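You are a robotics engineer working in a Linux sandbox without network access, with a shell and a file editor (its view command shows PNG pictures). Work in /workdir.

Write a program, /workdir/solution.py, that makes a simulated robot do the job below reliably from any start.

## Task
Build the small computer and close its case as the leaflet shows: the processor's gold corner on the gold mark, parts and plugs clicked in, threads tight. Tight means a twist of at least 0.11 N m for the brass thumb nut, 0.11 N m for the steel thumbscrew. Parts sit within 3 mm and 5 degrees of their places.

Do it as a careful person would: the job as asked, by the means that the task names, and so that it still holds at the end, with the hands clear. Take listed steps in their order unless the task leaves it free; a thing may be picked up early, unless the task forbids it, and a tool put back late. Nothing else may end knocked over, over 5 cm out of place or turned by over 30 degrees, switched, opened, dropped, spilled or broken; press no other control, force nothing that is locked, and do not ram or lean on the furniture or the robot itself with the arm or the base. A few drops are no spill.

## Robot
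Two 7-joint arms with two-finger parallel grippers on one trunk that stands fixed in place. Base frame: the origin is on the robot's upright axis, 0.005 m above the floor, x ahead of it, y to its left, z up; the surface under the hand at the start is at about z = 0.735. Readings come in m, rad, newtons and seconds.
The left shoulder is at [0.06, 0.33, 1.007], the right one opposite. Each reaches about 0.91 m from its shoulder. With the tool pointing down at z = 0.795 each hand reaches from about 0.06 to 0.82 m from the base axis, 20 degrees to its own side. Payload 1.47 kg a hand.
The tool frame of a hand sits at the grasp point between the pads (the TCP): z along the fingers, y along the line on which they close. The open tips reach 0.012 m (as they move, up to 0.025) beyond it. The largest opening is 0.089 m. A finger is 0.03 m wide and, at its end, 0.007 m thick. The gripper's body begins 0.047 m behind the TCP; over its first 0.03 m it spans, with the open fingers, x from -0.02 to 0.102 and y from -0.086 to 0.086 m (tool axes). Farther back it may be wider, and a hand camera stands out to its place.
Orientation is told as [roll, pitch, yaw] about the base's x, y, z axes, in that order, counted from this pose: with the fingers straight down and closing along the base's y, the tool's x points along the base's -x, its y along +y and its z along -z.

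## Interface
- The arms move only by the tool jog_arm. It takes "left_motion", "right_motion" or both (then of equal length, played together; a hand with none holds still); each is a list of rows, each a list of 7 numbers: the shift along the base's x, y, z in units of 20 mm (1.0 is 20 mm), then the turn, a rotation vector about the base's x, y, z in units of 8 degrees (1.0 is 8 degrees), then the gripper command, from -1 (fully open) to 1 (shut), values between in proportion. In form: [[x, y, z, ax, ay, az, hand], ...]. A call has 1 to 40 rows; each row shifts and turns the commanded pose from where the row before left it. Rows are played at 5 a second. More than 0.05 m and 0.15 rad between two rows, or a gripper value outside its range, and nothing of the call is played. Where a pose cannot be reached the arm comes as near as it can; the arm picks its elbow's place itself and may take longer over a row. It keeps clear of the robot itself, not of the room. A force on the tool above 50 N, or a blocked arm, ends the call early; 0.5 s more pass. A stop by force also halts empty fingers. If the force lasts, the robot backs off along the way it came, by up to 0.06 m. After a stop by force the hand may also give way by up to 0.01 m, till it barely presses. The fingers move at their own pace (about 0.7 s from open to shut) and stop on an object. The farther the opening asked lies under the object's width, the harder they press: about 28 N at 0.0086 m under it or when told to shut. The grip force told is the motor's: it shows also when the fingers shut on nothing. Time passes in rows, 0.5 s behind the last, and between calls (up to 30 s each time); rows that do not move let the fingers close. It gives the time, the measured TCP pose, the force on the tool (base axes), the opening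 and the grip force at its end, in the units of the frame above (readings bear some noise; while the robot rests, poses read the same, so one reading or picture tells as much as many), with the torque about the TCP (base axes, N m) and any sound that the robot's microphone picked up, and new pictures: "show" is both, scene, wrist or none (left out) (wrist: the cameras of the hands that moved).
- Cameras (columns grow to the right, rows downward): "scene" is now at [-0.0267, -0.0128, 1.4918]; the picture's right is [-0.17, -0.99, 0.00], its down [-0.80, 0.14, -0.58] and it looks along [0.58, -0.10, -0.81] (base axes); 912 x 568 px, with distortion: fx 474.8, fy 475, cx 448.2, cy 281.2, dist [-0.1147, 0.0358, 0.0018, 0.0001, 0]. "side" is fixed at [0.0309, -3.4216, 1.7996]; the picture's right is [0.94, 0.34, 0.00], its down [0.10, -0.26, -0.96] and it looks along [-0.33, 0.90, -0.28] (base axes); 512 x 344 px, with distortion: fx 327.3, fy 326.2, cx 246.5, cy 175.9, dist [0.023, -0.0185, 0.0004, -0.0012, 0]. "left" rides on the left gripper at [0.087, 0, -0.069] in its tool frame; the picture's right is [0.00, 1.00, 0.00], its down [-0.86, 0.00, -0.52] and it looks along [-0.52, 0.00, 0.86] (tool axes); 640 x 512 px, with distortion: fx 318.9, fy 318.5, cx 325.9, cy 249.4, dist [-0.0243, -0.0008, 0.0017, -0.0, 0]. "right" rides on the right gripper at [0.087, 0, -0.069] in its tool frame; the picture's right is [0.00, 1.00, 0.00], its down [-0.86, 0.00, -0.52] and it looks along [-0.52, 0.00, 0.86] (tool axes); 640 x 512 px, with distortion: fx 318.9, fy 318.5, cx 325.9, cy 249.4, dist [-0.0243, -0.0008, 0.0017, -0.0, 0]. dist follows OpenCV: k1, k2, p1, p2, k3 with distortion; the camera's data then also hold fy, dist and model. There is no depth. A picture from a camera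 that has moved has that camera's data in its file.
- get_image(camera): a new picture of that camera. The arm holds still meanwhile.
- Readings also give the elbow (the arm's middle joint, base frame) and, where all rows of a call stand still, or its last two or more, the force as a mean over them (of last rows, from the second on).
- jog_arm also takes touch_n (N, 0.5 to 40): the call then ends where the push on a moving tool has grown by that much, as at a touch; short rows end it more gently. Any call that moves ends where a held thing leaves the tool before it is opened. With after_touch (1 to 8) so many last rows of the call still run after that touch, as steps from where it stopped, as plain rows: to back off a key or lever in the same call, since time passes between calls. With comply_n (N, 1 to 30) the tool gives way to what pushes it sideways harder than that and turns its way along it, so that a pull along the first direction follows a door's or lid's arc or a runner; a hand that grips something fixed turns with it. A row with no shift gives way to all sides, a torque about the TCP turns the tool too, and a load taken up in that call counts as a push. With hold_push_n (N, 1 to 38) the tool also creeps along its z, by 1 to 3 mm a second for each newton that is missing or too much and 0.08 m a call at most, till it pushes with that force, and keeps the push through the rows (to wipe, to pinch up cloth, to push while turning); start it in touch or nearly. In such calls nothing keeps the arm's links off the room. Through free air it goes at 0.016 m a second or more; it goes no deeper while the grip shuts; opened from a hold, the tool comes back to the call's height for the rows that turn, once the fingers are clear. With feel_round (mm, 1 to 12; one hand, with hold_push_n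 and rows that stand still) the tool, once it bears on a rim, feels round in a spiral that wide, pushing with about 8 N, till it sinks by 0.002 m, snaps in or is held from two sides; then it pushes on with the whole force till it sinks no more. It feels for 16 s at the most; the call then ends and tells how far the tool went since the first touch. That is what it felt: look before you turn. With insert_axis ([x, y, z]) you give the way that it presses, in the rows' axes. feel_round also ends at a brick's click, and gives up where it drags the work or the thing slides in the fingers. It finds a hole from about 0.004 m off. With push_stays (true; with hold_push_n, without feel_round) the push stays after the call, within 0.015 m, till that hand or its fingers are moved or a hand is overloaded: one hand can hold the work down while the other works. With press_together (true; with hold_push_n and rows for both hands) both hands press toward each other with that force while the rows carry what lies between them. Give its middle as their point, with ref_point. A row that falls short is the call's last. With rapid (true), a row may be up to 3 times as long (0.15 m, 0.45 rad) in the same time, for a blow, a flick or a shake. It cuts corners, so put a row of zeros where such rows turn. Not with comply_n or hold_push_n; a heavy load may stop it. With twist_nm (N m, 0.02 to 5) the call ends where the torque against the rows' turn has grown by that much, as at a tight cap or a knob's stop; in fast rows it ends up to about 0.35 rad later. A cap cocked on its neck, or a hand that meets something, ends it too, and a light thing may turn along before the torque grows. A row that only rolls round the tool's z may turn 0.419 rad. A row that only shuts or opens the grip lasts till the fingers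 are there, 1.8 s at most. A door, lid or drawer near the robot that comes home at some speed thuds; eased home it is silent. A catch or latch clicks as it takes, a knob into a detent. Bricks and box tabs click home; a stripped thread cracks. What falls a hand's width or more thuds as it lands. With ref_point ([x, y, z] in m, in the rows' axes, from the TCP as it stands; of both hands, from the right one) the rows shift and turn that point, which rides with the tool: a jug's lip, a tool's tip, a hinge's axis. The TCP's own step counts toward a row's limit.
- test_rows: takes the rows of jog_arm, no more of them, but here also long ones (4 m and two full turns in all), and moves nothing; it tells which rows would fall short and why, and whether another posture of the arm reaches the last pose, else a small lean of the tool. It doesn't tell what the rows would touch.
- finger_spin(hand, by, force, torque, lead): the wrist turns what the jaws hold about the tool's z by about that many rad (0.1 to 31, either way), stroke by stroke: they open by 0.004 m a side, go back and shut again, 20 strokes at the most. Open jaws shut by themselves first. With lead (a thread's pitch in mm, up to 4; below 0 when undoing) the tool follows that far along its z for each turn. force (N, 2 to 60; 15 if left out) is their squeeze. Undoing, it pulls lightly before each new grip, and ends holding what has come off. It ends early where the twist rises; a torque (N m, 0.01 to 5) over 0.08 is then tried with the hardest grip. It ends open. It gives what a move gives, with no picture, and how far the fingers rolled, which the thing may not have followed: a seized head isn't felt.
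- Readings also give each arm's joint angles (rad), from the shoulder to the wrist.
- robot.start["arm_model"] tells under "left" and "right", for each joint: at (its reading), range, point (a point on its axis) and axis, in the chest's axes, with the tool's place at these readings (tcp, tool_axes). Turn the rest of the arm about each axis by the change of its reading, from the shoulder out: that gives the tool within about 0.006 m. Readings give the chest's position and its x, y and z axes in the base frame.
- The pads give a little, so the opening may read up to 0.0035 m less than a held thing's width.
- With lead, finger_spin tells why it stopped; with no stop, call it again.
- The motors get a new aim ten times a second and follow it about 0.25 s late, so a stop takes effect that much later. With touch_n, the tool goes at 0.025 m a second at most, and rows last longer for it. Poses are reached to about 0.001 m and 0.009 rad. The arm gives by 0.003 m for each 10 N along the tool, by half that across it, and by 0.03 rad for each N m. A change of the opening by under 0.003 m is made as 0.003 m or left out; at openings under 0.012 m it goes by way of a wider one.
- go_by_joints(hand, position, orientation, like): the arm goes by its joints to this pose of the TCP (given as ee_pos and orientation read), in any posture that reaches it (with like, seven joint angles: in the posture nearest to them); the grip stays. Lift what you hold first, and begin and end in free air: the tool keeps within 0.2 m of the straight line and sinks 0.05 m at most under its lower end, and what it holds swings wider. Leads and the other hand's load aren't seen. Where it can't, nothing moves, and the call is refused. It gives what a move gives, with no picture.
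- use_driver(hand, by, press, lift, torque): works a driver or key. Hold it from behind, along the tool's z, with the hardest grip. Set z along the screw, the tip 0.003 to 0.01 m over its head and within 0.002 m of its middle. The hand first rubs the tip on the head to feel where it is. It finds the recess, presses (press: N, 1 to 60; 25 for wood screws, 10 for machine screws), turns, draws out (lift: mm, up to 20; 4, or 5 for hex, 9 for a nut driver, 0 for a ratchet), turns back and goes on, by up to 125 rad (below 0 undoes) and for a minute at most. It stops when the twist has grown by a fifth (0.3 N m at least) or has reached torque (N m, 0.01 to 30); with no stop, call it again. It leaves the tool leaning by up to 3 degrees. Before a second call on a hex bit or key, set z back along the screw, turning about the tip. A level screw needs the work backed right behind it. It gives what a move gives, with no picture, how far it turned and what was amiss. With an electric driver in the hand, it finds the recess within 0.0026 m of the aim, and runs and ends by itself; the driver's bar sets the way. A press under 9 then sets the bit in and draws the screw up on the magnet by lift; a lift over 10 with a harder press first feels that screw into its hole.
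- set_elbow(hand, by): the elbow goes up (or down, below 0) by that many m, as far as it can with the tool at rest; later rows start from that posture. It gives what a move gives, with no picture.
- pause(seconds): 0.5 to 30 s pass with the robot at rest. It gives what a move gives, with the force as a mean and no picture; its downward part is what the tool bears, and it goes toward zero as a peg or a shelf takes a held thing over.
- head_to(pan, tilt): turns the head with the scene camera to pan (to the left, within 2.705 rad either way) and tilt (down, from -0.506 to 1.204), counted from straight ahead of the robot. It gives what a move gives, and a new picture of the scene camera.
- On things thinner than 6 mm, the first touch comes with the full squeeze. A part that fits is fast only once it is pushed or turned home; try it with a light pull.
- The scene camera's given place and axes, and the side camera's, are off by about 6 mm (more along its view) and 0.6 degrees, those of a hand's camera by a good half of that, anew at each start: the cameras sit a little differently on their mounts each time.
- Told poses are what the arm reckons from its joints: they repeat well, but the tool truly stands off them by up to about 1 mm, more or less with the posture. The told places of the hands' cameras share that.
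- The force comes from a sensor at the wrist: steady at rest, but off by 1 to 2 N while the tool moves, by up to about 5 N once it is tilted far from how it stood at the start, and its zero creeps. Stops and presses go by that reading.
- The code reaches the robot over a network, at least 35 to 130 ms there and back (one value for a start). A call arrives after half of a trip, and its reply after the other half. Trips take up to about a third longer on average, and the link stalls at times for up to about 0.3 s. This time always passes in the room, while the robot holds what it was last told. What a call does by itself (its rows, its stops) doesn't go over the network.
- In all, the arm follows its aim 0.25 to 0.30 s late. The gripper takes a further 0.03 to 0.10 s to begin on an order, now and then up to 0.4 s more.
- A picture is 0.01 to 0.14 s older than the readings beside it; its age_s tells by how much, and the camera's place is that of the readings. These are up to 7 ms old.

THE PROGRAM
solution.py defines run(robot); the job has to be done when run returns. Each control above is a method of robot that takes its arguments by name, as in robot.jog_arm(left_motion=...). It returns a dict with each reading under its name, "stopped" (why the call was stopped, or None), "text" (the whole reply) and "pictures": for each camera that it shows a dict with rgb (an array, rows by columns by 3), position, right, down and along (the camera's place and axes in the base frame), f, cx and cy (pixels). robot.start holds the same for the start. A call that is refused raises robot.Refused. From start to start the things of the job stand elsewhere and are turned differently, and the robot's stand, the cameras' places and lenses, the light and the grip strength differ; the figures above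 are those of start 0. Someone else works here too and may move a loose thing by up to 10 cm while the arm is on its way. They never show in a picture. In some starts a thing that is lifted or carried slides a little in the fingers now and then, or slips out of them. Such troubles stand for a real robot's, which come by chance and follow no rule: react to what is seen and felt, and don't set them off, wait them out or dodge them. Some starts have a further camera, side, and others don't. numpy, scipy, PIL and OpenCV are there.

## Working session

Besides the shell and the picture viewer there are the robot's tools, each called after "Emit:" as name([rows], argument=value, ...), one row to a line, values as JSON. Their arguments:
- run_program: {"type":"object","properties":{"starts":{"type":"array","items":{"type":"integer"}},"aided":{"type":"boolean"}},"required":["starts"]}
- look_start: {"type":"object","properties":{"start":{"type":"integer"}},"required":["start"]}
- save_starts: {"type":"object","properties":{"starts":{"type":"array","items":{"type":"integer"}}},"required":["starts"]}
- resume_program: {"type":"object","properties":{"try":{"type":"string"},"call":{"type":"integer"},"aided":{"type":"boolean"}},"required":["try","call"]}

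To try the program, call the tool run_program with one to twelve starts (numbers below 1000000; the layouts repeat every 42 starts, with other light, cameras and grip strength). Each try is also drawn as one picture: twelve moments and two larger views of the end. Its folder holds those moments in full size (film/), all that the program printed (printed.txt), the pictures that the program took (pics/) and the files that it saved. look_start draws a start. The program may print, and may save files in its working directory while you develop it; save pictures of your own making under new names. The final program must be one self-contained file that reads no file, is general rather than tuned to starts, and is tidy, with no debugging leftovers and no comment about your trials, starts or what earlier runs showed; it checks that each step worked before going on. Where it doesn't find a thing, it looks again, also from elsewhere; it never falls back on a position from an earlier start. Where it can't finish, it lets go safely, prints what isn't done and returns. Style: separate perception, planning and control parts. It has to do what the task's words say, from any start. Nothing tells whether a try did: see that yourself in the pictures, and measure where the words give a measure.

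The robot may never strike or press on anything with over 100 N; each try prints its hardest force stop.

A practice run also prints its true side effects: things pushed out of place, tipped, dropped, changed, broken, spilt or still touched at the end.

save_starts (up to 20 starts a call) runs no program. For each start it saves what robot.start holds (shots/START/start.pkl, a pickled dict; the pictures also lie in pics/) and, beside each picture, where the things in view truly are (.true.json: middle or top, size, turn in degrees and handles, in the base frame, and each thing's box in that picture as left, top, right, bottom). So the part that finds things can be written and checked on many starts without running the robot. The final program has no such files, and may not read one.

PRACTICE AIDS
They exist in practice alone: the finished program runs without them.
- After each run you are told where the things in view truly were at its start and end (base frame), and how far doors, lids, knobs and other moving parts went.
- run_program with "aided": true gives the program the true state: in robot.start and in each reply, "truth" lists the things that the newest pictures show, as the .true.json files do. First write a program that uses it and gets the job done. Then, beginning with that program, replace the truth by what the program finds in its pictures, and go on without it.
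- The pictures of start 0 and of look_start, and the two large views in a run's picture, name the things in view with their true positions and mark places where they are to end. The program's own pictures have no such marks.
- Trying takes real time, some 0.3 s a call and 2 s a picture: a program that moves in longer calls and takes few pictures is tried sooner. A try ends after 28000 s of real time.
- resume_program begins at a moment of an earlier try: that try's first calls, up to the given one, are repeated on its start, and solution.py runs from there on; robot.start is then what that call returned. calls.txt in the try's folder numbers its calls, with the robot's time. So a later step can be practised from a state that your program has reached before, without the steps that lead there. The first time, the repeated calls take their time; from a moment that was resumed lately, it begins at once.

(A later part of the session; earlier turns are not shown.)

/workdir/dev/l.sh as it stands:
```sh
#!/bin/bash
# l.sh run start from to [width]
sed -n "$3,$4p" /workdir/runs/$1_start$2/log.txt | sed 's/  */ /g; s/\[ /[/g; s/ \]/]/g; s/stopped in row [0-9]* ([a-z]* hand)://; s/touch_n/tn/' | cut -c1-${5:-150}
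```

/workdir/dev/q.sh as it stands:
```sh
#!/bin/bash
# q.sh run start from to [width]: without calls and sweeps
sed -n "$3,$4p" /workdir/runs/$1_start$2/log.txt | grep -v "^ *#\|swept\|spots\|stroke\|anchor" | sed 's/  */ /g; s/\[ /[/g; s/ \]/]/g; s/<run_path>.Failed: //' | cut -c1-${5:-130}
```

```bash
cd /workdir && cat src/m_paths.py src/k_kinematics.py
```

```text
HAND_BALLS = np.array([(0, side * y, z, r) for side in (-1, 1)
                       for y, z, r in ((0.015, 0.005, 0.025), (0.04, -0.005, 0.025), (0.06, -0.055, 0.03))]
                      + [(0, 0, -0.09, 0.055), (0.094, 0, -0.082, 0.025)])
SHOULDER_BALLS = (0, 0.11), (0.14, 0.06)  # depth under the shoulder and radius
FOLLOW_LIMIT = 1.0  # rad that a joint may turn while the tool goes straight from one pose to the next
BACKHAND_COST = 1.3  # of working with the wrist bent backward: the way there and back is a wide, high swing
LOADED_SWAY = 0.07  # rad that a loaded tool may stray from the shortest turn; beyond that the robot picks a way of its own


class Reach:
    """Postures and joint paths of one arm that keep off the obstacles and off the other arm's balls."""

    def __init__(self, kinematics, obstacles, other_balls=None, load=None):
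        self.kinematics, self.obstacles, self.other_balls = kinematics, obstacles, other_balls
        self.loaded = load is not None
        self.most_sway = LOADED_SWAY if self.loaded else np.pi
        self.hand_balls = HAND_BALLS if load is None else np.vstack([HAND_BALLS, np.c_[load.corners(), np.full(8, 0.005)]])

    def balls(self, joints):
        """Places (postures by balls) and radii of the balls of the arm, then of the hand and its load."""
        tools, places = self.kinematics.forward(joints)
        return (np.concatenate([places, apply(tools, self.hand_balls[:, :3])], 1),
                np.r_[self.kinematics.ball_radii, self.hand_balls[:, 3]])

    def room(self, joints, with_hand=True):
        """The clearance of each ball in each posture; without the hand, that counts against the robot itself only."""
        places, radii = self.balls(joints)
        arm, room = len(self.kinematics.ball_radii), np.ones(places.shape[:2])
        count = len(radii) if with_hand else arm
        room[:, :count] = self.obstacles.distance(places[:, :count])
        for depth, radius in SHOULDER_BALLS:
            room[:, arm:] = np.minimum(room[:, arm:], np.linalg.norm(places[:, arm:] - self.kinematics.shoulder + depth * Z, axis=2) - radius)
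        if self.other_balls is not None:
            others, other_radii = self.other_balls
            apart = cdist(places.reshape(-1, 3), others.reshape(-1, 3)) - np.tile(other_radii, len(others))
            room = np.minimum(room, apart.min(1).reshape(room.shape))
        return room - radii

    def hand_room(self, T):
        """The clearance of the hand and its load at a tool pose, or at each of an array of them."""
        return (self.obstacles.distance(apply(T, self.hand_balls[:, :3])) - self.hand_balls[:, 3]).min(-1)

    def above(self, T):
        """The tool pose, raised until the hand and its load are clear of the obstacles."""
        poses = np.array([shift(z=height) @ T for height in np.arange(0, 0.25, 0.01)])
        room = self.hand_room(poses)
        return poses[np.argmax(room > min(0.02, room.max() - 0.003))]

    def strain(self, joints):
        """How awkward each posture is."""
        swivel = self.kinematics.swivel(self.kinematics.forward(joints)[1])
        return (0.5 * swivel ** 2 + 0.06 * joints[:, 2] ** 2 + 0.04 * joints[:, 4] ** 2
                + 32 * np.maximum(0, 0.25 - self.kinematics.margin(joints)) ** 2
                + 3 * np.maximum(0, 0.8 - joints[:, 3]) + 2 * np.maximum(0, 0.35 - np.abs(joints[:, 5])))

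    def posture(self, poses, near=None, pull=0.05, backhand=BACKHAND_COST):
        """The best posture at the first pose from which the tool can go straight through the others, and its cost."""
        costs, later = 0, None
        for T in reversed(poses):
            joints = self.kinematics.postures(T)
            if not len(joints):
                return None, np.inf
            own = self.strain(joints)
            keep = np.argsort(own)[:70]
            joints, room = joints[keep], self.room(joints[keep], with_hand=False).min(1)
            own = np.where(room > 0.005, own[keep] / len(poses) + 1500 * np.maximum(0, 0.045 - room) ** 2, np.inf)
            if later is not None:
                change = np.abs(joints[:, None] - later).max(2)
                own += (costs + np.where(change < FOLLOW_LIMIT, change ** 2, np.inf)).min(1)
            costs, later = own, joints
        costs = costs + backhand * (later[:, 5] < 0)
        if near is not None:
            costs += pull * np.abs(later - near).max(1) + (0.3 + 2 * self.loaded) * (later[:, 5] * near[5] < 0)
        return later[costs.argmin()], costs.min()

    def passable(self, start, end):
        """Whether the straight way between two postures is free."""
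        room = self.room(np.linspace(start, end, 4 + int(np.abs(end - start).max() / 0.08)))
        return np.all(room > np.minimum(0.025, room[[0, -1]].min(0) - 0.004))

    def legs(self, start, end):
        """The straight way between two postures, cut into legs that are as direct as the robot demands."""
        tools, middle = self.kinematics.forward(np.linspace(start, end, 15))[0], (start + end) / 2
        tips = tools[:, :3, 3]
        if (tips[:, 2].min() > tips[[0, -1], 2].min() - 0.04 and gap(tools[7], halfway(tools[0], tools[-1]))[1] <= self.most_sway
                and np.linalg.norm(tips - np.linspace(tips[0], tips[-1], 15), axis=1).max() < 0.17):
            return [end]
        return self.legs(start, middle) + self.legs(middle, end)

    def stopovers(self, start, end):
        """Postures near the way between two others, with the tool raised or drawn in."""
        for arm_share, roll_share in ((0, 0), (1, 1), (0.5, 0.5), (0, 1), (1, 0), (0.5, 0), (0.5, 1)):
            joints = start + (end - start) * np.r_[[arm_share] * 6, roll_share]
            T = self.kinematics.forward(joints)[0][0]
            inward = unit((0.4, self.kinematics.shoulder[1] * 0.7, T[2, 3]) - T[:3, 3])
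            for offset in (*np.outer((0, 0.04, 0.08, 0.16), Z), -0.1 * T[:3, 2], 0.04 * Z + 0.14 * inward, 0.22 * Z + 0.12 * inward):
                options = self.kinematics.postures(shift(*offset) @ T)
                if len(options):
                    options = options[np.argsort(np.sum((options - joints) ** 2, 1))[:30]]
                    yield options[np.minimum(self.room(options).min(1), 0.04).argmax()]

    def scattered(self, start, end):
        """Easy, free postures scattered round the way between two others, most densely at its ends."""
        chance = np.random.default_rng(0)
        shares, spreads = chance.uniform(-0.5, 1.5, (2000, 1)).clip(0, 1), chance.uniform(0.1, 0.45, (2000, 1))
        joints = start + (end - start) * shares + spreads * chance.normal(size=(2000, 7))
        easy = self.strain(joints) < 0.4 + self.strain(np.array([start, end])).max()
        return joints[easy & (self.kinematics.margin(joints) > 0.08) & (self.room(joints).min(1) > 0.045)][:150]

    def route_among(self, nodes):
        """The quickest free way from the first of some postures to the second, or None. A load is kept low."""
        heights = self.kinematics.forward(nodes)[0][:, 2, 3]
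        times = 0.9 + cdist(nodes, nodes) + 300 * self.loaded * np.maximum(heights - heights[:2].max(), 0) ** 2
        for _ in range(8 * len(nodes)):
            length, before = dijkstra(times, indices=0, return_predecessors=True)
            if not np.isfinite(length[1]):
                break
            path = [1]
            while path[0]:
                path.insert(0, before[path[0]])
            blocked = next((leg for leg in zip(path, path[1:]) if not self.passable(*nodes[list(leg)])), None)
            if blocked is None:
                return [joints for leg in zip(path, path[1:]) for joints in self.legs(*nodes[list(leg)])]
            times[blocked] = np.inf
        return None

    def route(self, start, end, trail, roundabout=True):
        """Postures to pass through on the way from one to another, if any. The trail by which the arm came may lead out again."""
        if self.passable(start, end):
            return self.legs(start, end)
        nodes = np.array([start, end, *trail, *(joints for joints in self.stopovers(start, end) if self.room(joints).min() > 0.015)])
        return self.route_among(nodes) or roundabout and self.route_among(np.vstack([nodes, self.scattered(start, end)]))


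def tool_to_see(target, direction, distance, toward):
    """The tool pose that puts the camera at a distance from the target, on the `toward` side of the fingers."""
    sight = facing(-direction, toward, target + direction * distance)
    return sight @ turn(Z * np.pi / 2) @ turn(X * -8 * DEG) @ inverse(CAMERA_ON_TOOL)
# ======================================================================================
# Planning: postures, paths, grasps and viewpoints
# ======================================================================================

TIGHTEST_FOLD = 2.85  # of the elbow: beyond it the wrist meets the arm's own foot
JOINT_STIFFNESS = np.array((1200, 1200, 800, 800, 800, 640, 640))
TOOL_GIVE = np.diag((0.17 * MM, 0.17 * MM, 0.3 * MM, 0.028, 0.028, 0.028))


class Kinematics:
    """Closed-form kinematics of one arm, built from the model that the robot tells."""

    def __init__(self, model, chest):
        self.at = np.array(model["at"])
        self.low, self.high = np.array(model["range"]).T
        self.high[3] = TIGHTEST_FOLD
        self.points = apply(chest, model["point"])
        self.axes = unit(np.array(model["axis"]) @ chest[:3, :3].T)
        tool_axes = Rotation.from_matrix(np.array(model["tool_axes"]).T).as_matrix()
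        self.tool = chest @ pose(tool_axes, model["tcp"])
        shoulder, upper, elbow, wrist, flange = self.points[[0, 2, 3, 4, 6]]
        hinge, ahead, across = self.axes[3], self.axes[4] * np.sign(self.axes[4] @ (wrist - elbow)), self.axes[5]
        balls = [(2, elbow, 0.06), (4, wrist, 0.055), (1, shoulder - 0.07 * self.axes[1], 0.065),
                 (2, (shoulder + upper) / 2, 0.065), (3, elbow + 0.095 * hinge, 0.06),
                 (3, wrist - 0.27 * ahead + 0.07 * hinge, 0.055), (4, wrist + 0.035 * across, 0.055),
                 (4, wrist - 0.085 * ahead + 0.035 * across, 0.05), (5, wrist - 0.02 * across, 0.055),
                 (5, flange - self.axes[6] * ((flange - wrist) @ self.axes[6]), 0.055), (5, flange, 0.05)]
        balls += [(3, wrist - back * ahead, 0.055) for back in (0.12, 0.18, 0.25)]
        self.ball_links, self.ball_places, self.ball_radii = (np.array(column) for column in zip(*balls))
        self.shoulder = shoulder

    def forward(self, joints):
        """Tool poses and the places of the balls that stand for the arm, for an array of postures."""
        angles = np.atleast_2d(joints) - self.at
        T, places = np.eye(4), np.zeros((len(angles), len(self.ball_links), 3))
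        for link, (axis, point, angle) in enumerate(zip(self.axes, self.points, angles.T)):
            step = np.tile(np.eye(4), (len(angles), 1, 1))
            step[:, :3, :3] = axis_rotations(axis, angle)
            step[:, :3, 3] = point - step[:, :3, :3] @ point
            T = T @ step
            places[:, self.ball_links == link] = apply(T, self.ball_places[self.ball_links == link])
        return T @ self.tool, places

    def give(self, joints):
        """How far the tool is shifted and turned by each newton that pushes on it."""
        T, *nudged = self.forward(joints + 1e-4 * np.eye(8, 7, -1))[0]
        J = np.array([step_between(T, other) for other in nudged]).T / 1e-4
        return (J / JOINT_STIFFNESS @ J.T + TOOL_GIVE)[:, :3]

    @staticmethod
    def _two_turns(first, second, v, w, branch):
        """Angles a, b with rot(first, a) rot(second, b) v = w for square axes (NaN if none)."""
        along_first, along_second = w @ first, v @ second
        with np.errstate(invalid="ignore"):
            across = branch * np.sqrt(np.sum(v * v, -1) - along_first ** 2 - along_second ** 2 + 1e-9)
        middle = np.outer(along_first, first) + np.outer(along_second, second) \
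            + np.outer(across, np.cross(first, second))
        return angle_about(first, middle, w), angle_about(second, v, middle)

    def postures(self, T, count=150):
        """All postures within the joints' ranges that reach T, sampled along the last joint."""
        S, E, W, F = self.points[[0, 3, 4, 6]]
        a = self.axes
        t7 = np.tile(np.linspace(self.low[6], self.high[6], count) - self.at[6], 4)
        wrist_branch, shoulder_branch = np.repeat([[1, 1, -1, -1], [1, -1, 1, -1]], count, axis=1)
        G = T @ inverse(self.tool)
        R6 = G[:3, :3] @ axis_rotations(a[6], -t7)
        reach = S - apply(G, F) - R6 @ (W - F)
        upper, fore = np.linalg.norm(S - E), np.linalg.norm(W - E)
        bend = angle_about(a[3], S - E, W - E)
        with np.errstate(invalid="ignore"):
            t4 = np.sign(bend) * np.arccos((upper ** 2 + fore ** 2 - np.sum(reach ** 2, 1)) / (2 * upper * fore)) - bend
        t5, t6 = self._two_turns(a[4], a[5], np.einsum("nji,nj->ni", R6, reach),
                                 axis_rotations(a[3], -t4) @ (S - E) + E - W, wrist_branch)
        R3 = R6 @ axis_rotations(a[5], -t6) @ axis_rotations(a[4], -t5) @ axis_rotations(a[3], -t4)
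        t1, t2 = self._two_turns(a[0], a[1], np.tile(a[2], (len(t7), 1)), R3 @ a[2], shoulder_branch)
        t3 = angle_about(a[2], a[1], axis_rotations(a[1], -t2) @ axis_rotations(a[0], -t1) @ R3 @ a[1])
        middle = (self.low + self.high) / 2
        joints = middle + wrap(np.stack([t1, t2, t3, t4, t5, t6, t7], 1) + self.at - middle)
        return joints[self.margin(joints) > 0]

    def margin(self, joints):
        """How far each posture is from the nearest end of a joint's range."""
        return np.minimum(joints - self.low, self.high - joints).min(-1)

    def swivel(self, places):
        """How far the elbow is swung from straight up, about the line from shoulder to wrist."""
        elbow, line = places[:, 0] - self.shoulder, unit(places[:, 1] - self.shoulder)
        side = unit(np.cross(Z, line))
        return np.arctan2(np.sum(elbow * side, 1), np.sum(elbow * np.cross(line, side), 1))
```

```bash
cd /workdir && python3 -c "
from PIL import Image
ims=[Image.open('runs/033_start131/film/'+n) for n in ['08_2026s.png','09_2767s.png']]
w,h=ims[0].size; print(w,h)
m=Image.new('RGB',(2*w,h))
for i,im in enumerate(ims): m.paste(im,(i*w,0))
m.save('/tmp/m0.png')"; cat dev/fits.py | head -60; cat dev/views.py; grep -n "SCREW" src/c1_shapes.py src/c2_parts.py
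```

```text
640 400
# usage: fits.py run n1 n2 ... [size=..] [cols=..] ; overlays of noted fits
exec(open('/workdir/dev/lab.py').read())
def load_fit(run,n):
    d=pickle.load(open(sorted(glob.glob(f'/workdir/runs/{run}/f_{int(n):03d}_*.pkl'))[0],'rb')); S=Scene(parts_in_order())
    for t,T in zip(S.things,d['things']): t.T=T
    p=[p for p in S.things if p.name==d['part']][0]; V=[]
    for k,T in d['views']:
        v=load_view(glob.glob(f'/workdir/runs/{run}/v_{k:03d}_*.pkl')[0]); v.told=T; V.append(v)
    return S,p,V,d
if __name__=='__main__' and sys.argv[0].endswith('fits.py'):
    o=dict(size=300,cols=4,pad=25,dots=1); o.update({a.split('=')[0]:int(a.split('=')[1]) for a in sys.argv if '=' in a}); ims=[]
    for a in sys.argv[1:]:
        if 'start' in a: run=a
        elif '=' not in a:
          for n in ([a] if a.isdigit() else sorted({int(os.path.basename(f).split('_')[1]) for f in glob.glob(f'/workdir/runs/{run}/f_*{a}*.pkl')})):
            S,p,V,d=load_fit(run,n)
            for v in V:
                px=v.project(p.bounds.at(d['T']).corners()); lo=np.maximum(px.min(0)-o['pad'],0).astype(int); hi=np.minimum(px.max(0)+o['pad'],(640,512)).astype(int)
                ims.append(overlay(v,p.shape.at(d['T']),S.scenery(p),crop=(*lo,*hi),size=o['size'],dots=o['dots']))
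    mont(ims,o['cols'],1)
# views.py run n1 n2 ... [cols=] [w=]: saved views, upright
exec(open('/workdir/dev/lab.py').read())
o=dict(cols=3,w=420); o.update({a.split('=')[0]:int(a.split('=')[1]) for a in sys.argv if '=' in a}); ims=[]
for a in sys.argv[1:]:
    if 'start' in a: run=a
    elif '=' not in a:
        for f in sorted(glob.glob(f'runs/{run}/v_{int(a):03d}_*' if a.isdigit() else f'runs/{run}/v_*{a}*')):
            v=load_view(f); im=upright(v,cv2.resize(gam(v.rgb[:,:,::-1]),None,fx=o['w']/640,fy=o['w']/640,interpolation=cv2.INTER_AREA)); cv2.putText(im,v.name[:9],(3,14),0,.5,(0,255,255)); ims.append(im)
mont(ims,o['cols'],1)
src/c1_shapes.py:17:    for x, y in SCREW_PLACES:
src/c1_shapes.py:49:                    *(spot(0, y, TRAY_TOP, 9) for y in NUT_HOLES), *(spot(0, y, TRAY_TOP, 4.2) for y in SCREW_HOLES))
src/c1_shapes.py:89:STUD_PLACES, SCREW_PLACES = ((41, 54), (-47, 54)), ((104, 80), (104, -76))
src/c1_shapes.py:91:BOARD_TOP, SUPPLY_TOP, TRAY_TOP, NUT_HOLES, SCREW_HOLES = 16, 45.3, 17, (-117, -162), (-207, -252)
src/c1_shapes.py:109:SCREW = Shape.of(rod(0, 0, (0, 8.3), 3.5, NICKEL), rod(0, 0, (8.3, 12), 10.5, NICKEL), thumb_head(12, 21.5, 22, NICKEL))
src/c2_parts.py:154:    screws = [Part(f"{name} thumbscrew", SCREW, ((0, 90), (0, 59), overturned), seat=shift_mm(x, y, 115), depth=8.3 * MM, rest=3.9 * MM,
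src/c2_parts.py:160:              for name, (x, y) in zip(("left", "right"), SCREW_PLACES)]
```

View /tmp/m0.png

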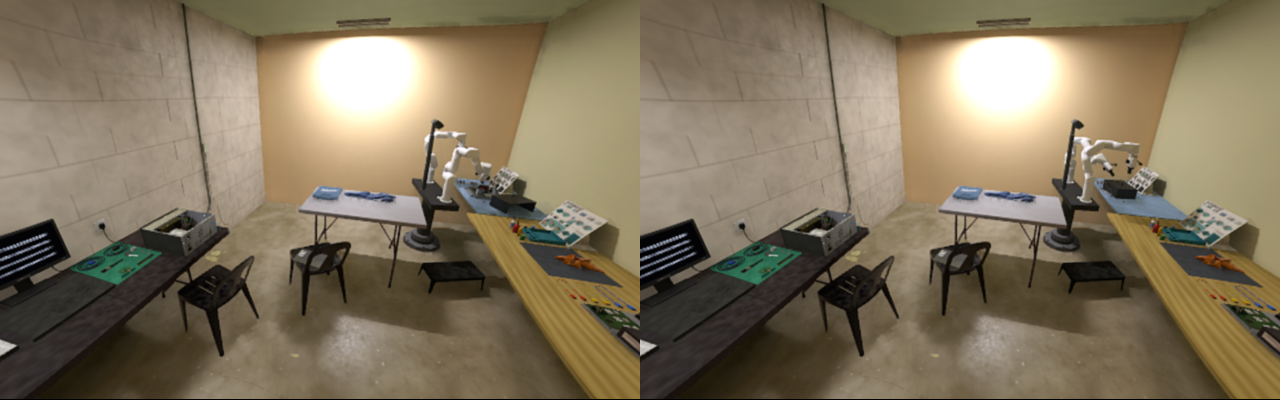

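```bash
cd /workdir && OMP_NUM_THREADS=1 python3 dev/fits.py 033_start131 1229 1242 1245 1263 1266 1269 size=300 cols=4 pad=35 && sed -n 150,161p src/c2_parts.py && cat src/c0_gripper.py && sed -n 1,75p src/c2_parts.py
```

```text
    disks = [Part(f"{name} disk", DISK, ((0, 90),), seat=shift_mm(x, y, 11.8), depth=36.2 * MM, rest=1.5 * MM, twins=turns(2),
                  grips=top_pinch(78 * Z, X, 7), presses=pinch((0, 0, 100), -Z, Y, 0), home=("disk holder", shift_mm(place, 0, 5)))
             for name, (x, y), place in zip(("rear", "middle", "front"), BAY_PLACES, (-40, 0, 40))]
    hood = Part("hood", HOOD, seat=shift_mm(2, 2, 5), depth=118 * MM, grips=top_pinch((-10, 0, 128), X, 17.4))
    screws = [Part(f"{name} thumbscrew", SCREW, ((0, 90), (0, 59), overturned), seat=shift_mm(x, y, 115), depth=8.3 * MM, rest=3.9 * MM,
                   pitch=0.8, twins=turns(12),
                   grips=[grip for x, z, lean, cost in ((0, 13.5, 0, 0), (0, 17.3, 0, 0.2), (0, 18.5, 0, 0.8), (6.5, 18, 26, 1), (6.5, 20.5, 26, 1.5))
                          for grip in pinch((x, 0, z), -bearing(180, lean), Y, 18, cost)],
                   spare_grips=pinch((6, 0, 0.3), X, Y, 18) + pinch((4, 0, 26), X, Y, 18) + pinch((0, 0, 7), Z, Y, 3.5)
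                   + pinch((4, 0, -8.7), X, Y, 3.5) + pinch((10, 0, 20), bearing(0, 121), Y, 18))
              for name, (x, y) in zip(("left", "right"), SCREW_PLACES)]
    return [processor, cooler, *nuts, cell, sink, *memory, *cards, fan, *plugs, *disks, hood, *screws]
BLACK, DARK, GREY, STEEL, WHITE = (22, 22, 22), (48, 48, 50), (135, 138, 148), (150, 150, 145), (215, 212, 200)
BOARD_GREEN, CARD_GREEN, RED, BLUE = (25, 70, 38), (30, 100, 50), (175, 35, 32), (45, 90, 175)
BRASS, ORANGE, BENCH_BLUE, ZINC = (175, 130, 45), (180, 100, 40), (125, 170, 205), (105, 108, 105)

NICKEL, COPPER = (150, 142, 125), (105, 60, 20)
WIDEST = 0.0888
CAMERA_ON_TOOL = facing((-0.517, 0, 0.856), Y, (0.087, 0, -0.069))


def strut(a, b, thickness, width):
    """A link of the gripper between two points (y, z) in mm."""
    a, b = np.array(a), np.array(b)
    link = box(width, np.linalg.norm(b - a) + 0.8 * thickness, thickness, DARK, sharp=False)
    return moved(shift_mm(0, *(a + b) / 2) @ turn(X * np.arctan2(*(b - a)[::-1])), link)


def tip_reach(opening):
    """How far the finger tips stand beyond the TCP: they swing on links 55 mm long."""
    return np.sqrt(0.055 ** 2 - (opening / 2 - 0.009) ** 2) - 0.0299


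@functools.lru_cache(200)
def gripper_shape(opening):
    """The hand in its tool frame; the two pads come first."""
    h, t = opening / 2 / MM, tip_reach(opening) / MM
    pivot, knuckle, elbow = (h + 9.5, t - 45), (h + 26, t - 60), (48 + h - h * h / 170, -42 - 0.2 * h - h * h / 125)
    finger = (box(31, (h, h + 6.8), (t - 39, t), DARK, sharp=False)
              + box(17, (h + 6, h + 13), (t - 42, t - 6), DARK, sharp=False)
              + strut(pivot, knuckle, 14, 17) + strut(knuckle, elbow, 12, 14) + strut(pivot, (20, -76), 13, 27))
    body = (box((-24, 31), 102, (-77, -48), WHITE, sharp=False) + box(98, 106, (-150, -77), WHITE, sharp=False)
            + rod(0, 0, (-250, -150), 90, WHITE, sharp=False))
    camera = box(29, 30, 29, DARK, sharp=False) + box((-70, 0), 14, 14, DARK, sharp=False)
    fingers = [solid for pair in zip(finger, moved(turn(Z * np.pi), finger)) for solid in pair]
    return Shape.of(fingers, body, moved(shift_mm(94, 0, -82) @ turn(Y * -31 * DEG), camera))
@dataclass(eq=False)
class Grip:
    """A pose of the tool in a part's frame, the part's width between the pads, and the side that the tool slants in from."""
    T: np.ndarray
    width: float
    cost: float = 0.0
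    slant: tuple = (0, 0, 0)

    def backed(self, distance):
        return shift(*distance * unit(self.slant - self.T[:3, 2])) @ self.T


@dataclass(eq=False)
class Thing:
    name: str
    shape: Shape
    tilts: tuple = ((0, 0),)     # for each face that it can lie on: the degrees by which it is tipped about x, then y
    twins: tuple = (np.eye(4),)  # the turns that leave it looking the same
    T: np.ndarray = None

    def __post_init__(self):
        self.bounds = self.shape.bounds()
        hard = HOOD_BULK if self.shape is HOOD else self.shape[self.shape.hard]
        self.bulk = hard if len(hard) < 5 else self.bounds
        self.middle, self.size = self.bounds.centre[0], self.bounds.radius[0]
        self.rests = [self.tipped(*tilt) for tilt in self.tilts]
        self.misses = []  # the poses at which the fingers did not get hold of it

    @property
    def placed(self):
        return self.shape.at(self.T)

    @property
    def centre(self):
        return apply(self.T, self.middle)

    def tipped(self, about_x, about_y):
        """The pose in which it touches a level, with its middle over the origin."""
        T = turn(Y * about_y * DEG) @ turn(X * about_x * DEG) @ shift(*-self.middle)
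        return shift(z=-self.shape.at(T).corners()[:, 2].min()) @ T

    def slant(self, T, poses):
        """By how much a pose is tipped against the nearest of some others."""
        return np.arccos(min(1, np.max(np.array(poses)[:, 2, :3] @ np.array(self.twins)[:, :3, :3] @ T[2, :3])))

    def leanings(self):
        """A spread of the poses that it can take only by leaning on something."""
        poses = list(self.rests)
        for T in itertools.starmap(self.tipped, itertools.product(range(0, 180, 10), range(0, 360, 10))):
            if self.slant(T, poses) > 26 * DEG:
                poses.append(T)
        return poses[len(self.rests):]


@dataclass(eq=False)
class Part(Thing):
    seat: np.ndarray = None      # where it belongs, in the case's frame
    depth: float = 0.0           # how far above its seat it meets the rim
    standoff: float = 0.0        # how far in front of its seat it is brought down, to keep off the rear wall
    drop: float = 0.0            # how far above its seat the fingers may have to let it go
    rest: float = 0.0            # how far above its seat it rests until it is clicked in or screwed down
    most: float = 42             # the hardest push that is tried for its click, in newtons
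    pitch: float = 0.0           # of its thread, in mm
    grips: tuple = ()            # grips that can seat it
    spare_grips: tuple = ()      # grips that can only lift it
    presses: tuple = ()          # ways of setting the finger tips on its top
    home: tuple = None           # the name of the thing that holds it, and its pose there
    origin: tuple = None         # the home that it was taken from, and may have slipped back into
    berth: np.ndarray = None     # for a plug on its lead: where it can lie, in the case's frame
    meeting: np.ndarray = None   # for a plug: where it changes hands, in the case's frame
    detour: tuple = None         # for a plug: by how many mm its way bends, to clear the case and keep the lead slack
    astray: bool = False         # whether it has left the place where it was last seen
    evidence: tuple = 0          # how much speaks for each of the ways round that only its markings tell apart
    engaged: bool = False        # whether it was found to be on its thread already
    attempts: int = 0
```

View /tmp/m.png

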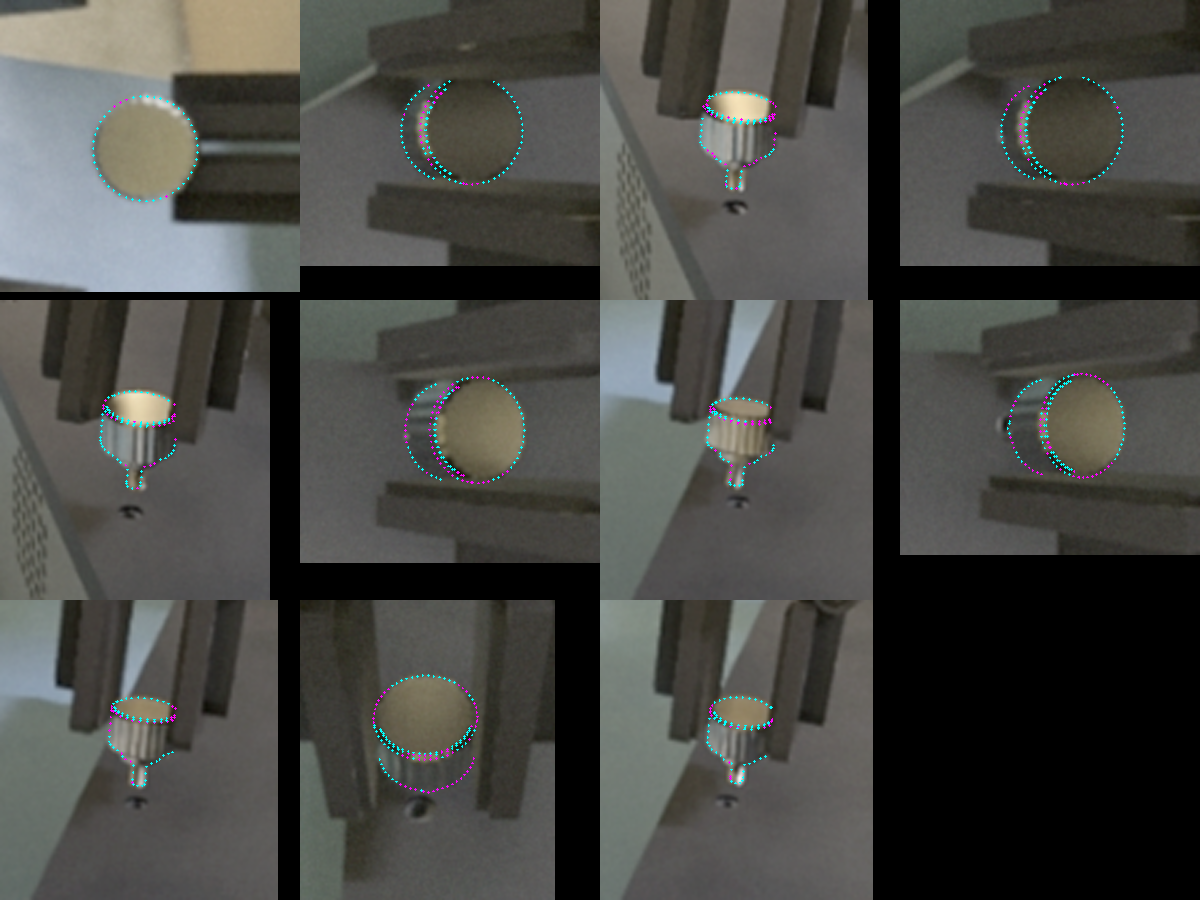

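```bash
cd /workdir && dev/l.sh 033 132 1500 1560 160; echo ...; dev/q.sh 033 132 1560 1770 200
```

```text
 #1166 t=2112.0 R jog p [482.9 -428.4 927.1] err [-0.2 0.4 0.4] F [1.2 -0.7 -0.9] w 34.7 
 #1167 t=2114.7 R jog {'tn': 6} p [482.4 -428.9 891.7] err [-0.8 -0.2 0.] F [1.1 -0.6 -0.8] w 34.7 
 #1168 t=2115.9 R jog p [482.4 -428.8 891.7] err [-0.8 -0.1 0.] F [1.3 -0.4 -1.] w 17.6 
 #1169 t=2117.2 R jog {'tn': 14} p [482.7 -428.6 901.6] err [-0.5 0.1 -0.1] F [1. -0.5 -5.6] w 17.6 
 seat cost 0.17 open 35.3 [504.4 -36.7 896.7 180. 0.1 78.6]
 #1170 t=2125.9 R jog p [545.6 -298.1 1031.9] err [41.2 -261.4 9.2] F [1.4 -0.7 -5.3] w 17.6 
 #1171 t=2130.4 R jog p [504.8 -35.5 1022.] err [0.4 1.2 -0.7] F [1.3 -0.6 -5.5] w 17.9 
 #1172 t=2131.4 L jog p [400. 339.9 1130.] err [-0. -0.1 -0.] F [-0.3 -0.1 0.6] w 0.0 
 #1173 t=2135.8 L go_ p [307.5 82.5 1118.8] err [0. 0.1 0.4] F [0.2 -0.3 1.] w 0.0 q [0.95 -0.89 -0.03 2.54 -0.3 0.95 -2.63]
 watch 
 anchor 0.00 0 [0. 0. 0. 0. 0. 0.] 0.55 459 [0.3 0.03 0.09 -0.03 0.09 0.1]
 follow hood near 0.35 far 0.43 c 0.81 n 2438 moved [0.59 0.24 6.11 -0.09 0.13 -0.28]
 over seat [0.37 1.62 119.28 0. 0.02 0.21]
 #1176 t=2138.3 R jog p [504.9 -35.7 1022.1] err [0.7 1.5 -0.7] F [1.3 -0.3 -5.4] w 17.9 
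 #1177 t=2147.0 R jog {'tn': 3} p [504.5 -36.3 926.3] err [0.3 0.9 25.8] F [1.1 -0.9 -5.2] w 17.9 
 #1178 t=2149.8 R jog {'tn': 3} p [504.5 -36.8 905.3] err [0.3 0.4 4.8] F [1. -0.6 -5.4] w 17.9  TOUCH 
 down? [0.03 0.62 2.47 0.06 0.08 0.21]
 #1179 t=2155.9 R jog p [503.2 -36.5 904.1] err [-0.2 0.9 1.] F [1.6 -0.7 -0.4] w 17.9 
 wiggled 0.6 [-1.14 0.17 1.28 -0.11 0.02 0.15] [-0.13 0.34 -0.04]
 #1180 t=2157.2 R jog p [503.2 -36.5 904.1] err [0. 0. 0.] F [0.4 -3.5 -2.3] w 17.9 
 FELT hood [-1.14 -0.15 1.27 -0.23 0.02 0.15]
 #1181 t=2158.2 R jog p [503.2 -35.4 904.4] err [0. 1.1 0.3] F [1.1 -0.6 -0.8] w 29.6 
 #1182 t=2160.1 R jog p [503.4 -35.9 943.7] err [0.2 0.6 -0.4] F [1.2 -0.4 -0.8] w 29.6 
 anchor 0.00 0 [0. 0. 0. 0. 0. 0.] 0.00 0 [0. 0. 0. 0. 0. 0.]
 follow hood near 0.65 far 0.65 c 0.82 n 2435 moved [-0.97 0.81 0.82 0.11 0.06 0.01]
 RESULT hood [-1.22 0.73 0.82 0.1 0.08 0.01]
 #1185 t=2165.1 L go_ p [400.4 340.4 1130.3] err [0.4 0.4 0.3] F [-0.1 -0.5 0.7] w 0.0 q [-0.1 -0.44 0.05 1.99 0.02 1.59 -0.05]
PART left thumbscrew cpu 230
 pick right 16 cost 3.61 width 3.5 open 21.4 [723. -95.3 768.2 180. 0. 72.5]
 #1186 t=2177.7 R jog p [502.6 -35.8 954.4] err [-0.6 0.7 0.3] F [1. -0.4 -0.7] w 29.6 
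 #1187 t=2179.0 R jog p [502.7 -35.9 954.4] err [-0.5 0.6 0.3] F [1.1 -0.4 -0.7] w 0.0 
 #1188 t=2181.4 R go_ p [494.4 -301.1 1091.2] err [-0.7 -0.1 0.2] F [1. -0.5 -0.4] w 0.0 q [0.17 -0.46 -0.08 2.26 -0.09 0.94 0.13]
 #1190 t=2183.8 R go_ p [629.3 -154. 1090.8] err [-0.8 -1.5 -0.2] F [1. -0.5 -0.7] w 0.0 q [0.24 0.1 0.11 1.7 -0.17 0.96 0.41]
 #1192 t=2185.3 R go_ p [629.9 0.1 1090.9] err [-0.2 -0.4 -0.1] F [1.1 -0.1 -0.9] w 0.0 q [0.56 0.37 0.04 1.32 -0.27 1.12 0.68]
 #1194 t=2187.5 R go_ p [496.4 148.3 1090.3] err [1.3 -0.7 -0.7] F [1. -0.4 -0.5] w 0.0 q [0.85 0.41 0.12 1.25 -0.39 1.26 1.03]
 #1196 t=2189.6 R jog p [495.1 148.5 1090.9] err [0. -0.5 -0.1] F [1.2 -0.4 -0.8] w 20.8 
 #1197 t=2191.0 R go_ p [630.1 -0.8 1091.] err [0.4 -0.7 -0.1] F [1.2 -0.5 -0.7] w 20.8 q [0.56 0.37 0.05 1.32 -0.27 1.12 0.68]
 #1198 t=2193.7 R go_ p [722.5 -95.4 842.4] err [-0.5 -0.1 -0.8] F [1.3 -0.7 -1.] w 20.8 q [0.32 1.02 0.04 0.85 -0.04 1.27 -0.91]
 #1199 t=2194.9 R jog p [723. -95. 823.2] err [-0. 0.3 -0.] F [0.9 -0.4 -0.8] w 20.8 
 follow left thumbscrew near 0.67 far 0.68 c 0.76 n 123 moved [-0.37 0.09 0.05 0. -0. 1.98]
 #1201 t=2196.1 R jog p [722.2 -94.5 803.6] err [0.2 0.5 0.3] F [1. -0.2 -0.8] w 20.8 
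 #1202 t=2198.8 R jog {'tn': 6} p [722. -95.2 768.7] err [-0. -0.2 0.4] F [1. -0.4 -0.6] w 20.8 
 #1203 t=2199.8 R jog p [722. -95.2 768.7] err [-0. -0.2 0.4] F [1. -0.4 -0.5] w 3.5 
 #1204 t=2201.9 R jog {'tn': 14} p [721.8 -95.3 798.5] err [-0.2 -0.3 0.2] F [1. -0.3 -1.] w 3.5 
 follow left thumbscrew near 0.00 far 0.00 c 0.00 n 0 moved [-0. -0. 0. 0. -0. 0.]
 hand over 1 cost 3.58 + 1.00 [518.8 142.8 919.7 180. 45. -55.] [491.2 182.3 938.1 -180. 45. 125.]
 #1206 t=2204.5 R jog p [722.5 -95.1 848.9] err [0.5 -0.1 0.6] F [1.1 -0.4 -1.] w 3.5 
 #1207 t=2205.7 R go_ p [722.8 -95.2 888.2] err [0.2 -0. -1.2] F [1.7 -0.1 -1.6] w 3.5 q [0.32 1.02 0.06 0.71 -0.05 1.41 -0.94]
REFUSED right go_by_joints [0.32 1.02 0.06 0.71 -0.05 1.41 -0.94] {'hand': array('right', dtype='<U5'), 'position': array([0.64, 0.01, 0.96]), 'orientation': ar
 #1208 t=2207.4 R go_ p [685.1 -44.6 920.2] err [0.3 -0.1 -0.3] F [0.9 -0.8 -1.] w 3.5 q [0.33 1. 0.07 0.67 0.13 1.53 -0.36]
 #1209 t=2208.9 R go_ p [642.8 7. 962.2] err [-0.7 0.3 -0.3] F [1.8 -0.8 -1.4] w 3.5 q [0.35 0.95 0.09 0.67 0.31 1.61 0.21]
 #1210 t=2210.9 R go_ p [544.9 122.4 928.6] err [26.1 -20.4 8.9] F [1.1 -0.3 -0.9] w 0.0 stopped (right hand): the held thing left the tool {'heard': 'thud', 'U
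FAILED <run_path>.Failed: it slipped out of the fingers
PART left thumbscrew cpu 244
 #1211 t=2213.3 R go_ p [494.2 -301.8 1090.4] err [-0.3 -0.2 -0.4] F [1.1 -0.4 -0.6] w 0.0 {'heard': 'thud, thud'} q [0.17 -0.46 -0.08 2.27 -0.09 0.94 0.14]
 #1213 t=2215.7 R go_ p [629.2 -155.1 1091.] err [-0.4 -1.8 0.1] F [0.8 -0.4 -0.8] w 0.0 q [0.25 0.1 0.1 1.7 -0.17 0.96 0.41]
 #1215 t=2217.9 R go_ p [630.1 -1.2 1090.4] err [0.4 -1.1 -0.7] F [1. -0.5 -0.8] w 0.0 q [0.55 0.37 0.06 1.32 -0.27 1.13 0.68]
 #1217 t=2219.3 R go_ p [495.4 147.5 1090.6] err [-0.6 -0.6 0.1] F [0.4 -0.4 -0.8] w 0.0 q [0.85 0.41 0.13 1.25 -0.4 1.27 1.04]
 trace [([717, -109], 0.32)]
 #1219 t=2225.0 R go_ p [636.4 -167.2 937.3] err [-0. 0.4 -0.5] F [1.1 -0.3 -0.6] w 0.0 q [0.31 0.22 -0.02 1.99 -0.22 0.55 0.47]
 #1221 t=2226.3 R go_ p [637.2 -49.1 937.6] err [0.8 -0.3 -0.2] F [1. -0.7 -0.7] w 0.0 q [0.49 0.37 0.01 1.76 -0.32 0.67 0.72]
...
search left thumbscrew (0.02 s0.03 c0.50 p0.02 n179 [714. -108. 750.]) (0.02 s0.03 c0.52 p-0.05 n285 [709. -110. 746.])
search left thumbscrew (0.02 s0.05 c0.52 p-0.01 n232 [713. -111. 752.]) (0.02 s0.04 c0.52 p0.02 n300 [711. -110. 753.]) (0.02 s0.04 c0.51 p-0.19 n250 [711. -114. 749.])
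search left thumbscrew (0.21 s0.29 c0.55 p0.00 n70 [247. -97. 748.]) (0.14 s0.17 c0.77 p0.00 n61 [373. 523. 748.]) (0.05 s0.09 c0.73 p0.00 n40 [378. 556. 748.])
search left thumbscrew (0.09 s0.32 c0.73 p0.00 n22 [371. 536. 746.]) (0.07 s0.20 c0.41 p0.00 n40 [240. -118. 746.]) (0.05 s0.19 c0.73 p0.00 n19 [379. 574. 746.])
search left thumbscrew (0.12 s0.15 c0.53 p0.00 n85 [246. -94. 750.]) (0.11 s0.12 c0.78 p0.00 n71 [263. -7. 750.]) (0.09 s0.11 c0.77 p0.00 n59 [370. 528. 750.])
search left thumbscrew (0.08 s0.22 c0.48 p0.00 n64 [255. -86. 752.]) (0.06 s0.15 c0.40 p0.00 n80 [252. -96. 751.]) (0.05 s0.19 c0.49 p0.00 n46 [247. -99. 747.])
search left thumbscrew (0.27 s0.26 c0.76 p0.00 n113 [323. -201. 748.]) (0.24 s0.29 c0.51 p0.00 n134 [222. -200. 748.]) (0.23 s0.25 c0.59 p0.00 n145 [367. 20. 748.])
search left thumbscrew (0.11 s0.24 c0.77 p0.00 n143 [320. -199. 746.]) (0.09 s0.25 c0.94 p0.00 n22 [160. -521. 746.]) (0.03 s0.12 c0.94 p0.00 n19 [164. -503. 746.])
search left thumbscrew (0.17 s0.22 c0.48 p0.00 n156 [225. -197. 750.]) (0.09 s0.24 c0.54 p0.00 n87 [319. -201. 750.]) (0.06 s0.10 c0.94 p0.00 n38 [164. -503. 750.])
search left thumbscrew (0.22 s0.21 c0.74 p0.00 n128 [313. -207. 744.]) (0.10 s0.33 c0.40 p0.00 n77 [320. -204. 743.]) (0.10 s0.25 c0.59 p0.00 n77 [316. -200. 748.])
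search left thumbscrew (0.17 s0.35 c0.48 p0.00 n93 [226. -198. 741.]) (0.15 s0.31 c0.50 p0.00 n129 [227. -196. 744.]) (0.12 s0.25 c0.48 p0.00 n168 [226. -193. 745.])
 settle left thumbscrew 0.32 0.30 [0.01 1.94 0.14 0.63 0. -0.] [1.47 0.84 0.19 0.97 -0.85 -0.]
search left thumbscrew (0.17 s0.17 c0.77 p0.00 n75 [372. 549. 748.]) (0.16 s0.15 c0.78 p0.00 n115 [361. 496. 748.]) (0.15 s0.24 c0.29 p0.00 n217 [198. -319. 748.])
search left thumbscrew (0.10 s0.19 c0.25 p0.00 n200 [202. -303. 746.]) (0.09 s0.25 c0.94 p0.00 n22 [160. -521. 746.]) (0.03 s0.12 c0.94 p0.00 n19 [164. -503. 746.])
search left thumbscrew (0.13 s0.15 c0.59 p0.00 n157 [289. 123. 750.]) (0.08 s0.12 c0.94 p0.00 n40 [159. -525. 750.]) (0.06 s0.10 c0.94 p0.00 n38 [164. -503. 750.])
search left thumbscrew (0.09 s0.13 c0.77 p0.00 n108 [381. 558. 748.]) (0.08 s0.13 c0.77 p0.00 n121 [378. 555. 747.]) (0.08 s0.12 c0.77 p0.00 n87 [380. 556. 746.])
FAILED the left thumbscrew was not found
PART left thumbscrew cpu 260
 trace [([717, -109], 0.3), ([534, 328], 0.24), ([573, 364], 0.19)]
search left thumbscrew (0.04 s0.05 c0.44 p0.34 n329 [579. 358. 746.]) (0.03 s0.04 c0.40 p0.28 n248 [585. 363. 748.]) (0.03 s0.04 c0.50 p0.05 n284 [711. -110. 746.])
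search left thumbscrew (0.05 s0.06 c0.43 p0.31 n228 [587. 358. 751.]) (0.05 s0.05 c0.45 p0.39 n336 [588. 363. 750.]) (0.04 s0.04 c0.46 p0.27 n280 [591. 366. 747.])
search left thumbscrew (0.28 s0.28 c0.67 p0.00 n121 [246. -82. 748.]) (0.22 s0.34 c0.36 p0.00 n124 [242. -101. 748.]) (0.16 s0.36 c0.77 p0.00 n78 [321. -200. 748.])
search left thumbscrew (0.14 s0.30 c0.76 p0.00 n145 [319. -200. 746.]) (0.05 s0.36 c0.26 p0.00 n20 [338. -625. 746.]) (0.04 s0.42 c0.10 p0.00 n18 [454. -649. 746.])
search left thumbscrew (0.18 s0.38 c0.17 p0.00 n93 [347. -149. 750.]) (0.10 s0.29 c0.65 p0.00 n67 [319. -201. 750.])
search left thumbscrew (0.14 s0.23 c0.67 p0.00 n160 [250. -76. 748.]) (0.12 s0.20 c0.66 p0.00 n185 [252. -85. 750.]) (0.10 s0.17 c0.67 p0.00 n90 [252. -82. 748.])
search left thumbscrew (0.19 s0.36 c0.23 p0.00 n183 [348. -143. 755.]) (0.18 s0.40 c0.75 p0.00 n96 [335. -146. 747.]) (0.11 s0.36 c0.79 p0.00 n50 [337. -143. 751.])
 settle left thumbscrew 0.30 0.43 [0. 1.52 -0.29 -0.29 -0. 0.] [-0.46 1.66 -0.2 1.06 5.96 0.]
search left thumbscrew (0.36 s0.33 c0.80 p0.00 n137 [324. -200. 748.]) (0.30 s0.30 c0.68 p0.00 n98 [789. 107. 748.]) (0.22 s0.20 c0.79 p0.00 n127 [279. 86. 748.])
search left thumbscrew (0.14 s0.30 c0.72 p0.00 n227 [321. -196. 746.]) (0.12 s0.11 c0.77 p0.00 n113 [280. 85. 746.]) (0.08 s0.30 c0.15 p0.00 n46 [301. -618. 746.])
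search left thumbscrew (0.18 s0.17 c0.74 p0.00 n99 [788. 104. 750.]) (0.13 s0.32 c0.60 p0.00 n97 [319. -201. 750.]) (0.10 s0.19 c0.23 p0.00 n157 [236. -138. 750.])
search left thumbscrew (0.43 s0.49 c0.58 p0.00 n100 [314. -202. 747.]) (0.30 s0.30 c0.71 p0.00 n83 [312. -202. 740.]) (0.19 s0.42 c0.69 p0.00 n107 [318. -201. 742.])
search left thumbscrew (0.33 s0.31 c0.77 p0.00 n90 [786. 106. 747.]) (0.25 s0.34 c0.77 p0.00 n55 [789. 104. 743.]) (0.24 s0.31 c0.73 p0.00 n60 [792. 104. 749.])
 settle left thumbscrew 0.51 0.65 [0.33 0.23 -1.75 -2.26 0.05 -0.42] [1.48 0.21 -1.35 -0.96 -9.49 0.1]
 follow right thumbscrew near 0.67 far 0.70 c 0.91 n 121 moved [-0.52 0.42 -0.09 0. -0. -3.39]
FAILED the fingers have no room to take the left thumbscrew
PART left thumbscrew cpu 290
 trace [([717, -109], 0.28), ([528, 328], 0.19), ([534, 358], 0.17)]
search left thumbscrew (0.06 s0.08 c0.30 p0.16 n171 [529. 365. 749.]) (0.04 s0.06 c0.34 p0.15 n231 [532. 363. 748.]) (0.03 s0.06 c0.34 p-0.02 n215 [532. 364. 746.])
search left thumbscrew (0.09 s0.13 c0.30 p0.19 n249 [535. 364. 745.]) (0.07 s0.14 c0.22 p0.00 n158 [533. 368. 749.]) (0.07 s0.13 c0.31 p-0.26 n198 [532. 364. 762.])
 settle left thumbscrew 0.62 0.63 [0.01 -0. 0.13 0.01 -0. -0.] [0.27 -0.08 0.24 -0.12 -1.47 -0.]
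search left thumbscrew (0.06 s0.08 c0.30 p0.16 n171 [529. 365. 749.]) (0.04 s0.06 c0.34 p0.15 n231 [532. 363. 748.]) (0.03 s0.06 c0.34 p-0.02 n215 [532. 364. 746.])
search left thumbscrew (0.09 s0.13 c0.30 p0.19 n249 [535. 364. 745.]) (0.07 s0.14 c0.22 p0.00 n158 [533. 368. 749.]) (0.07 s0.13 c0.31 p-0.26 n198 [532. 364. 762.])
 settle left thumbscrew 0.67 0.67 [-0. -0.01 0.02 -0.1 0. 0.] [0.1 -0.03 0.08 -0.14 -0.56 -0.]
 trace [([717, -109], 0.28), ([543, 355], 0.15)]
search left thumbscrew (0.08 s0.15 c0.24 p0.04 n155 [542. 366. 748.]) (0.04 s0.07 c0.25 p0.09 n203 [534. 362. 746.])
search left thumbscrew (0.09 s0.18 c0.23 p-0.00 n187 [537. 368. 748.]) (0.09 s0.15 c0.23 p0.10 n193 [535. 367. 752.]) (0.07 s0.14 c0.27 p-0.12 n119 [535. 364. 749.])
 settle left thumbscrew 0.62 0.62 [-0.01 -0.27 0.09 -0.66 0.02 -0.] [0. -0.31 0.42 -0.68 -1.27 0.]
search left thumbscrew (0.08 s0.15 c0.24 p0.04 n155 [542. 366. 748.]) (0.04 s0.07 c0.25 p0.09 n203 [534. 362. 746.])
search left thumbscrew (0.09 s0.18 c0.23 p-0.00 n187 [537. 368. 748.]) (0.09 s0.15 c0.23 p0.10 n193 [535. 367. 752.]) (0.07 s0.14 c0.27 p-0.12 n119 [535. 364. 749.])
 settle left thumbscrew 0.67 0.67 [0. 0.01 -0. 0.05 -0. -0.] [0.22 0.03 0.04 0.12 -0.64 0.]
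 trace [([714, -112], 0.26), ([546, 355], 0.2), ([315, 151], 0.15)]
search left thumbscrew (0.10 s0.17 c0.28 p0.13 n204 [544. 365. 746.]) (0.09 s0.09 c0.60 p0.09 n275 [348. 147. 746.]) (0.09 s0.13 c0.27 p0.22 n176 [542. 364. 748.])
search left thumbscrew (0.09 s0.17 c0.29 p-0.17 n249 [542. 365. 756.]) (0.09 s0.19 c0.32 p-0.37 n163 [544. 365. 753.]) (0.08 s0.16 c0.30 p-0.20 n203 [543. 366. 751.])
```

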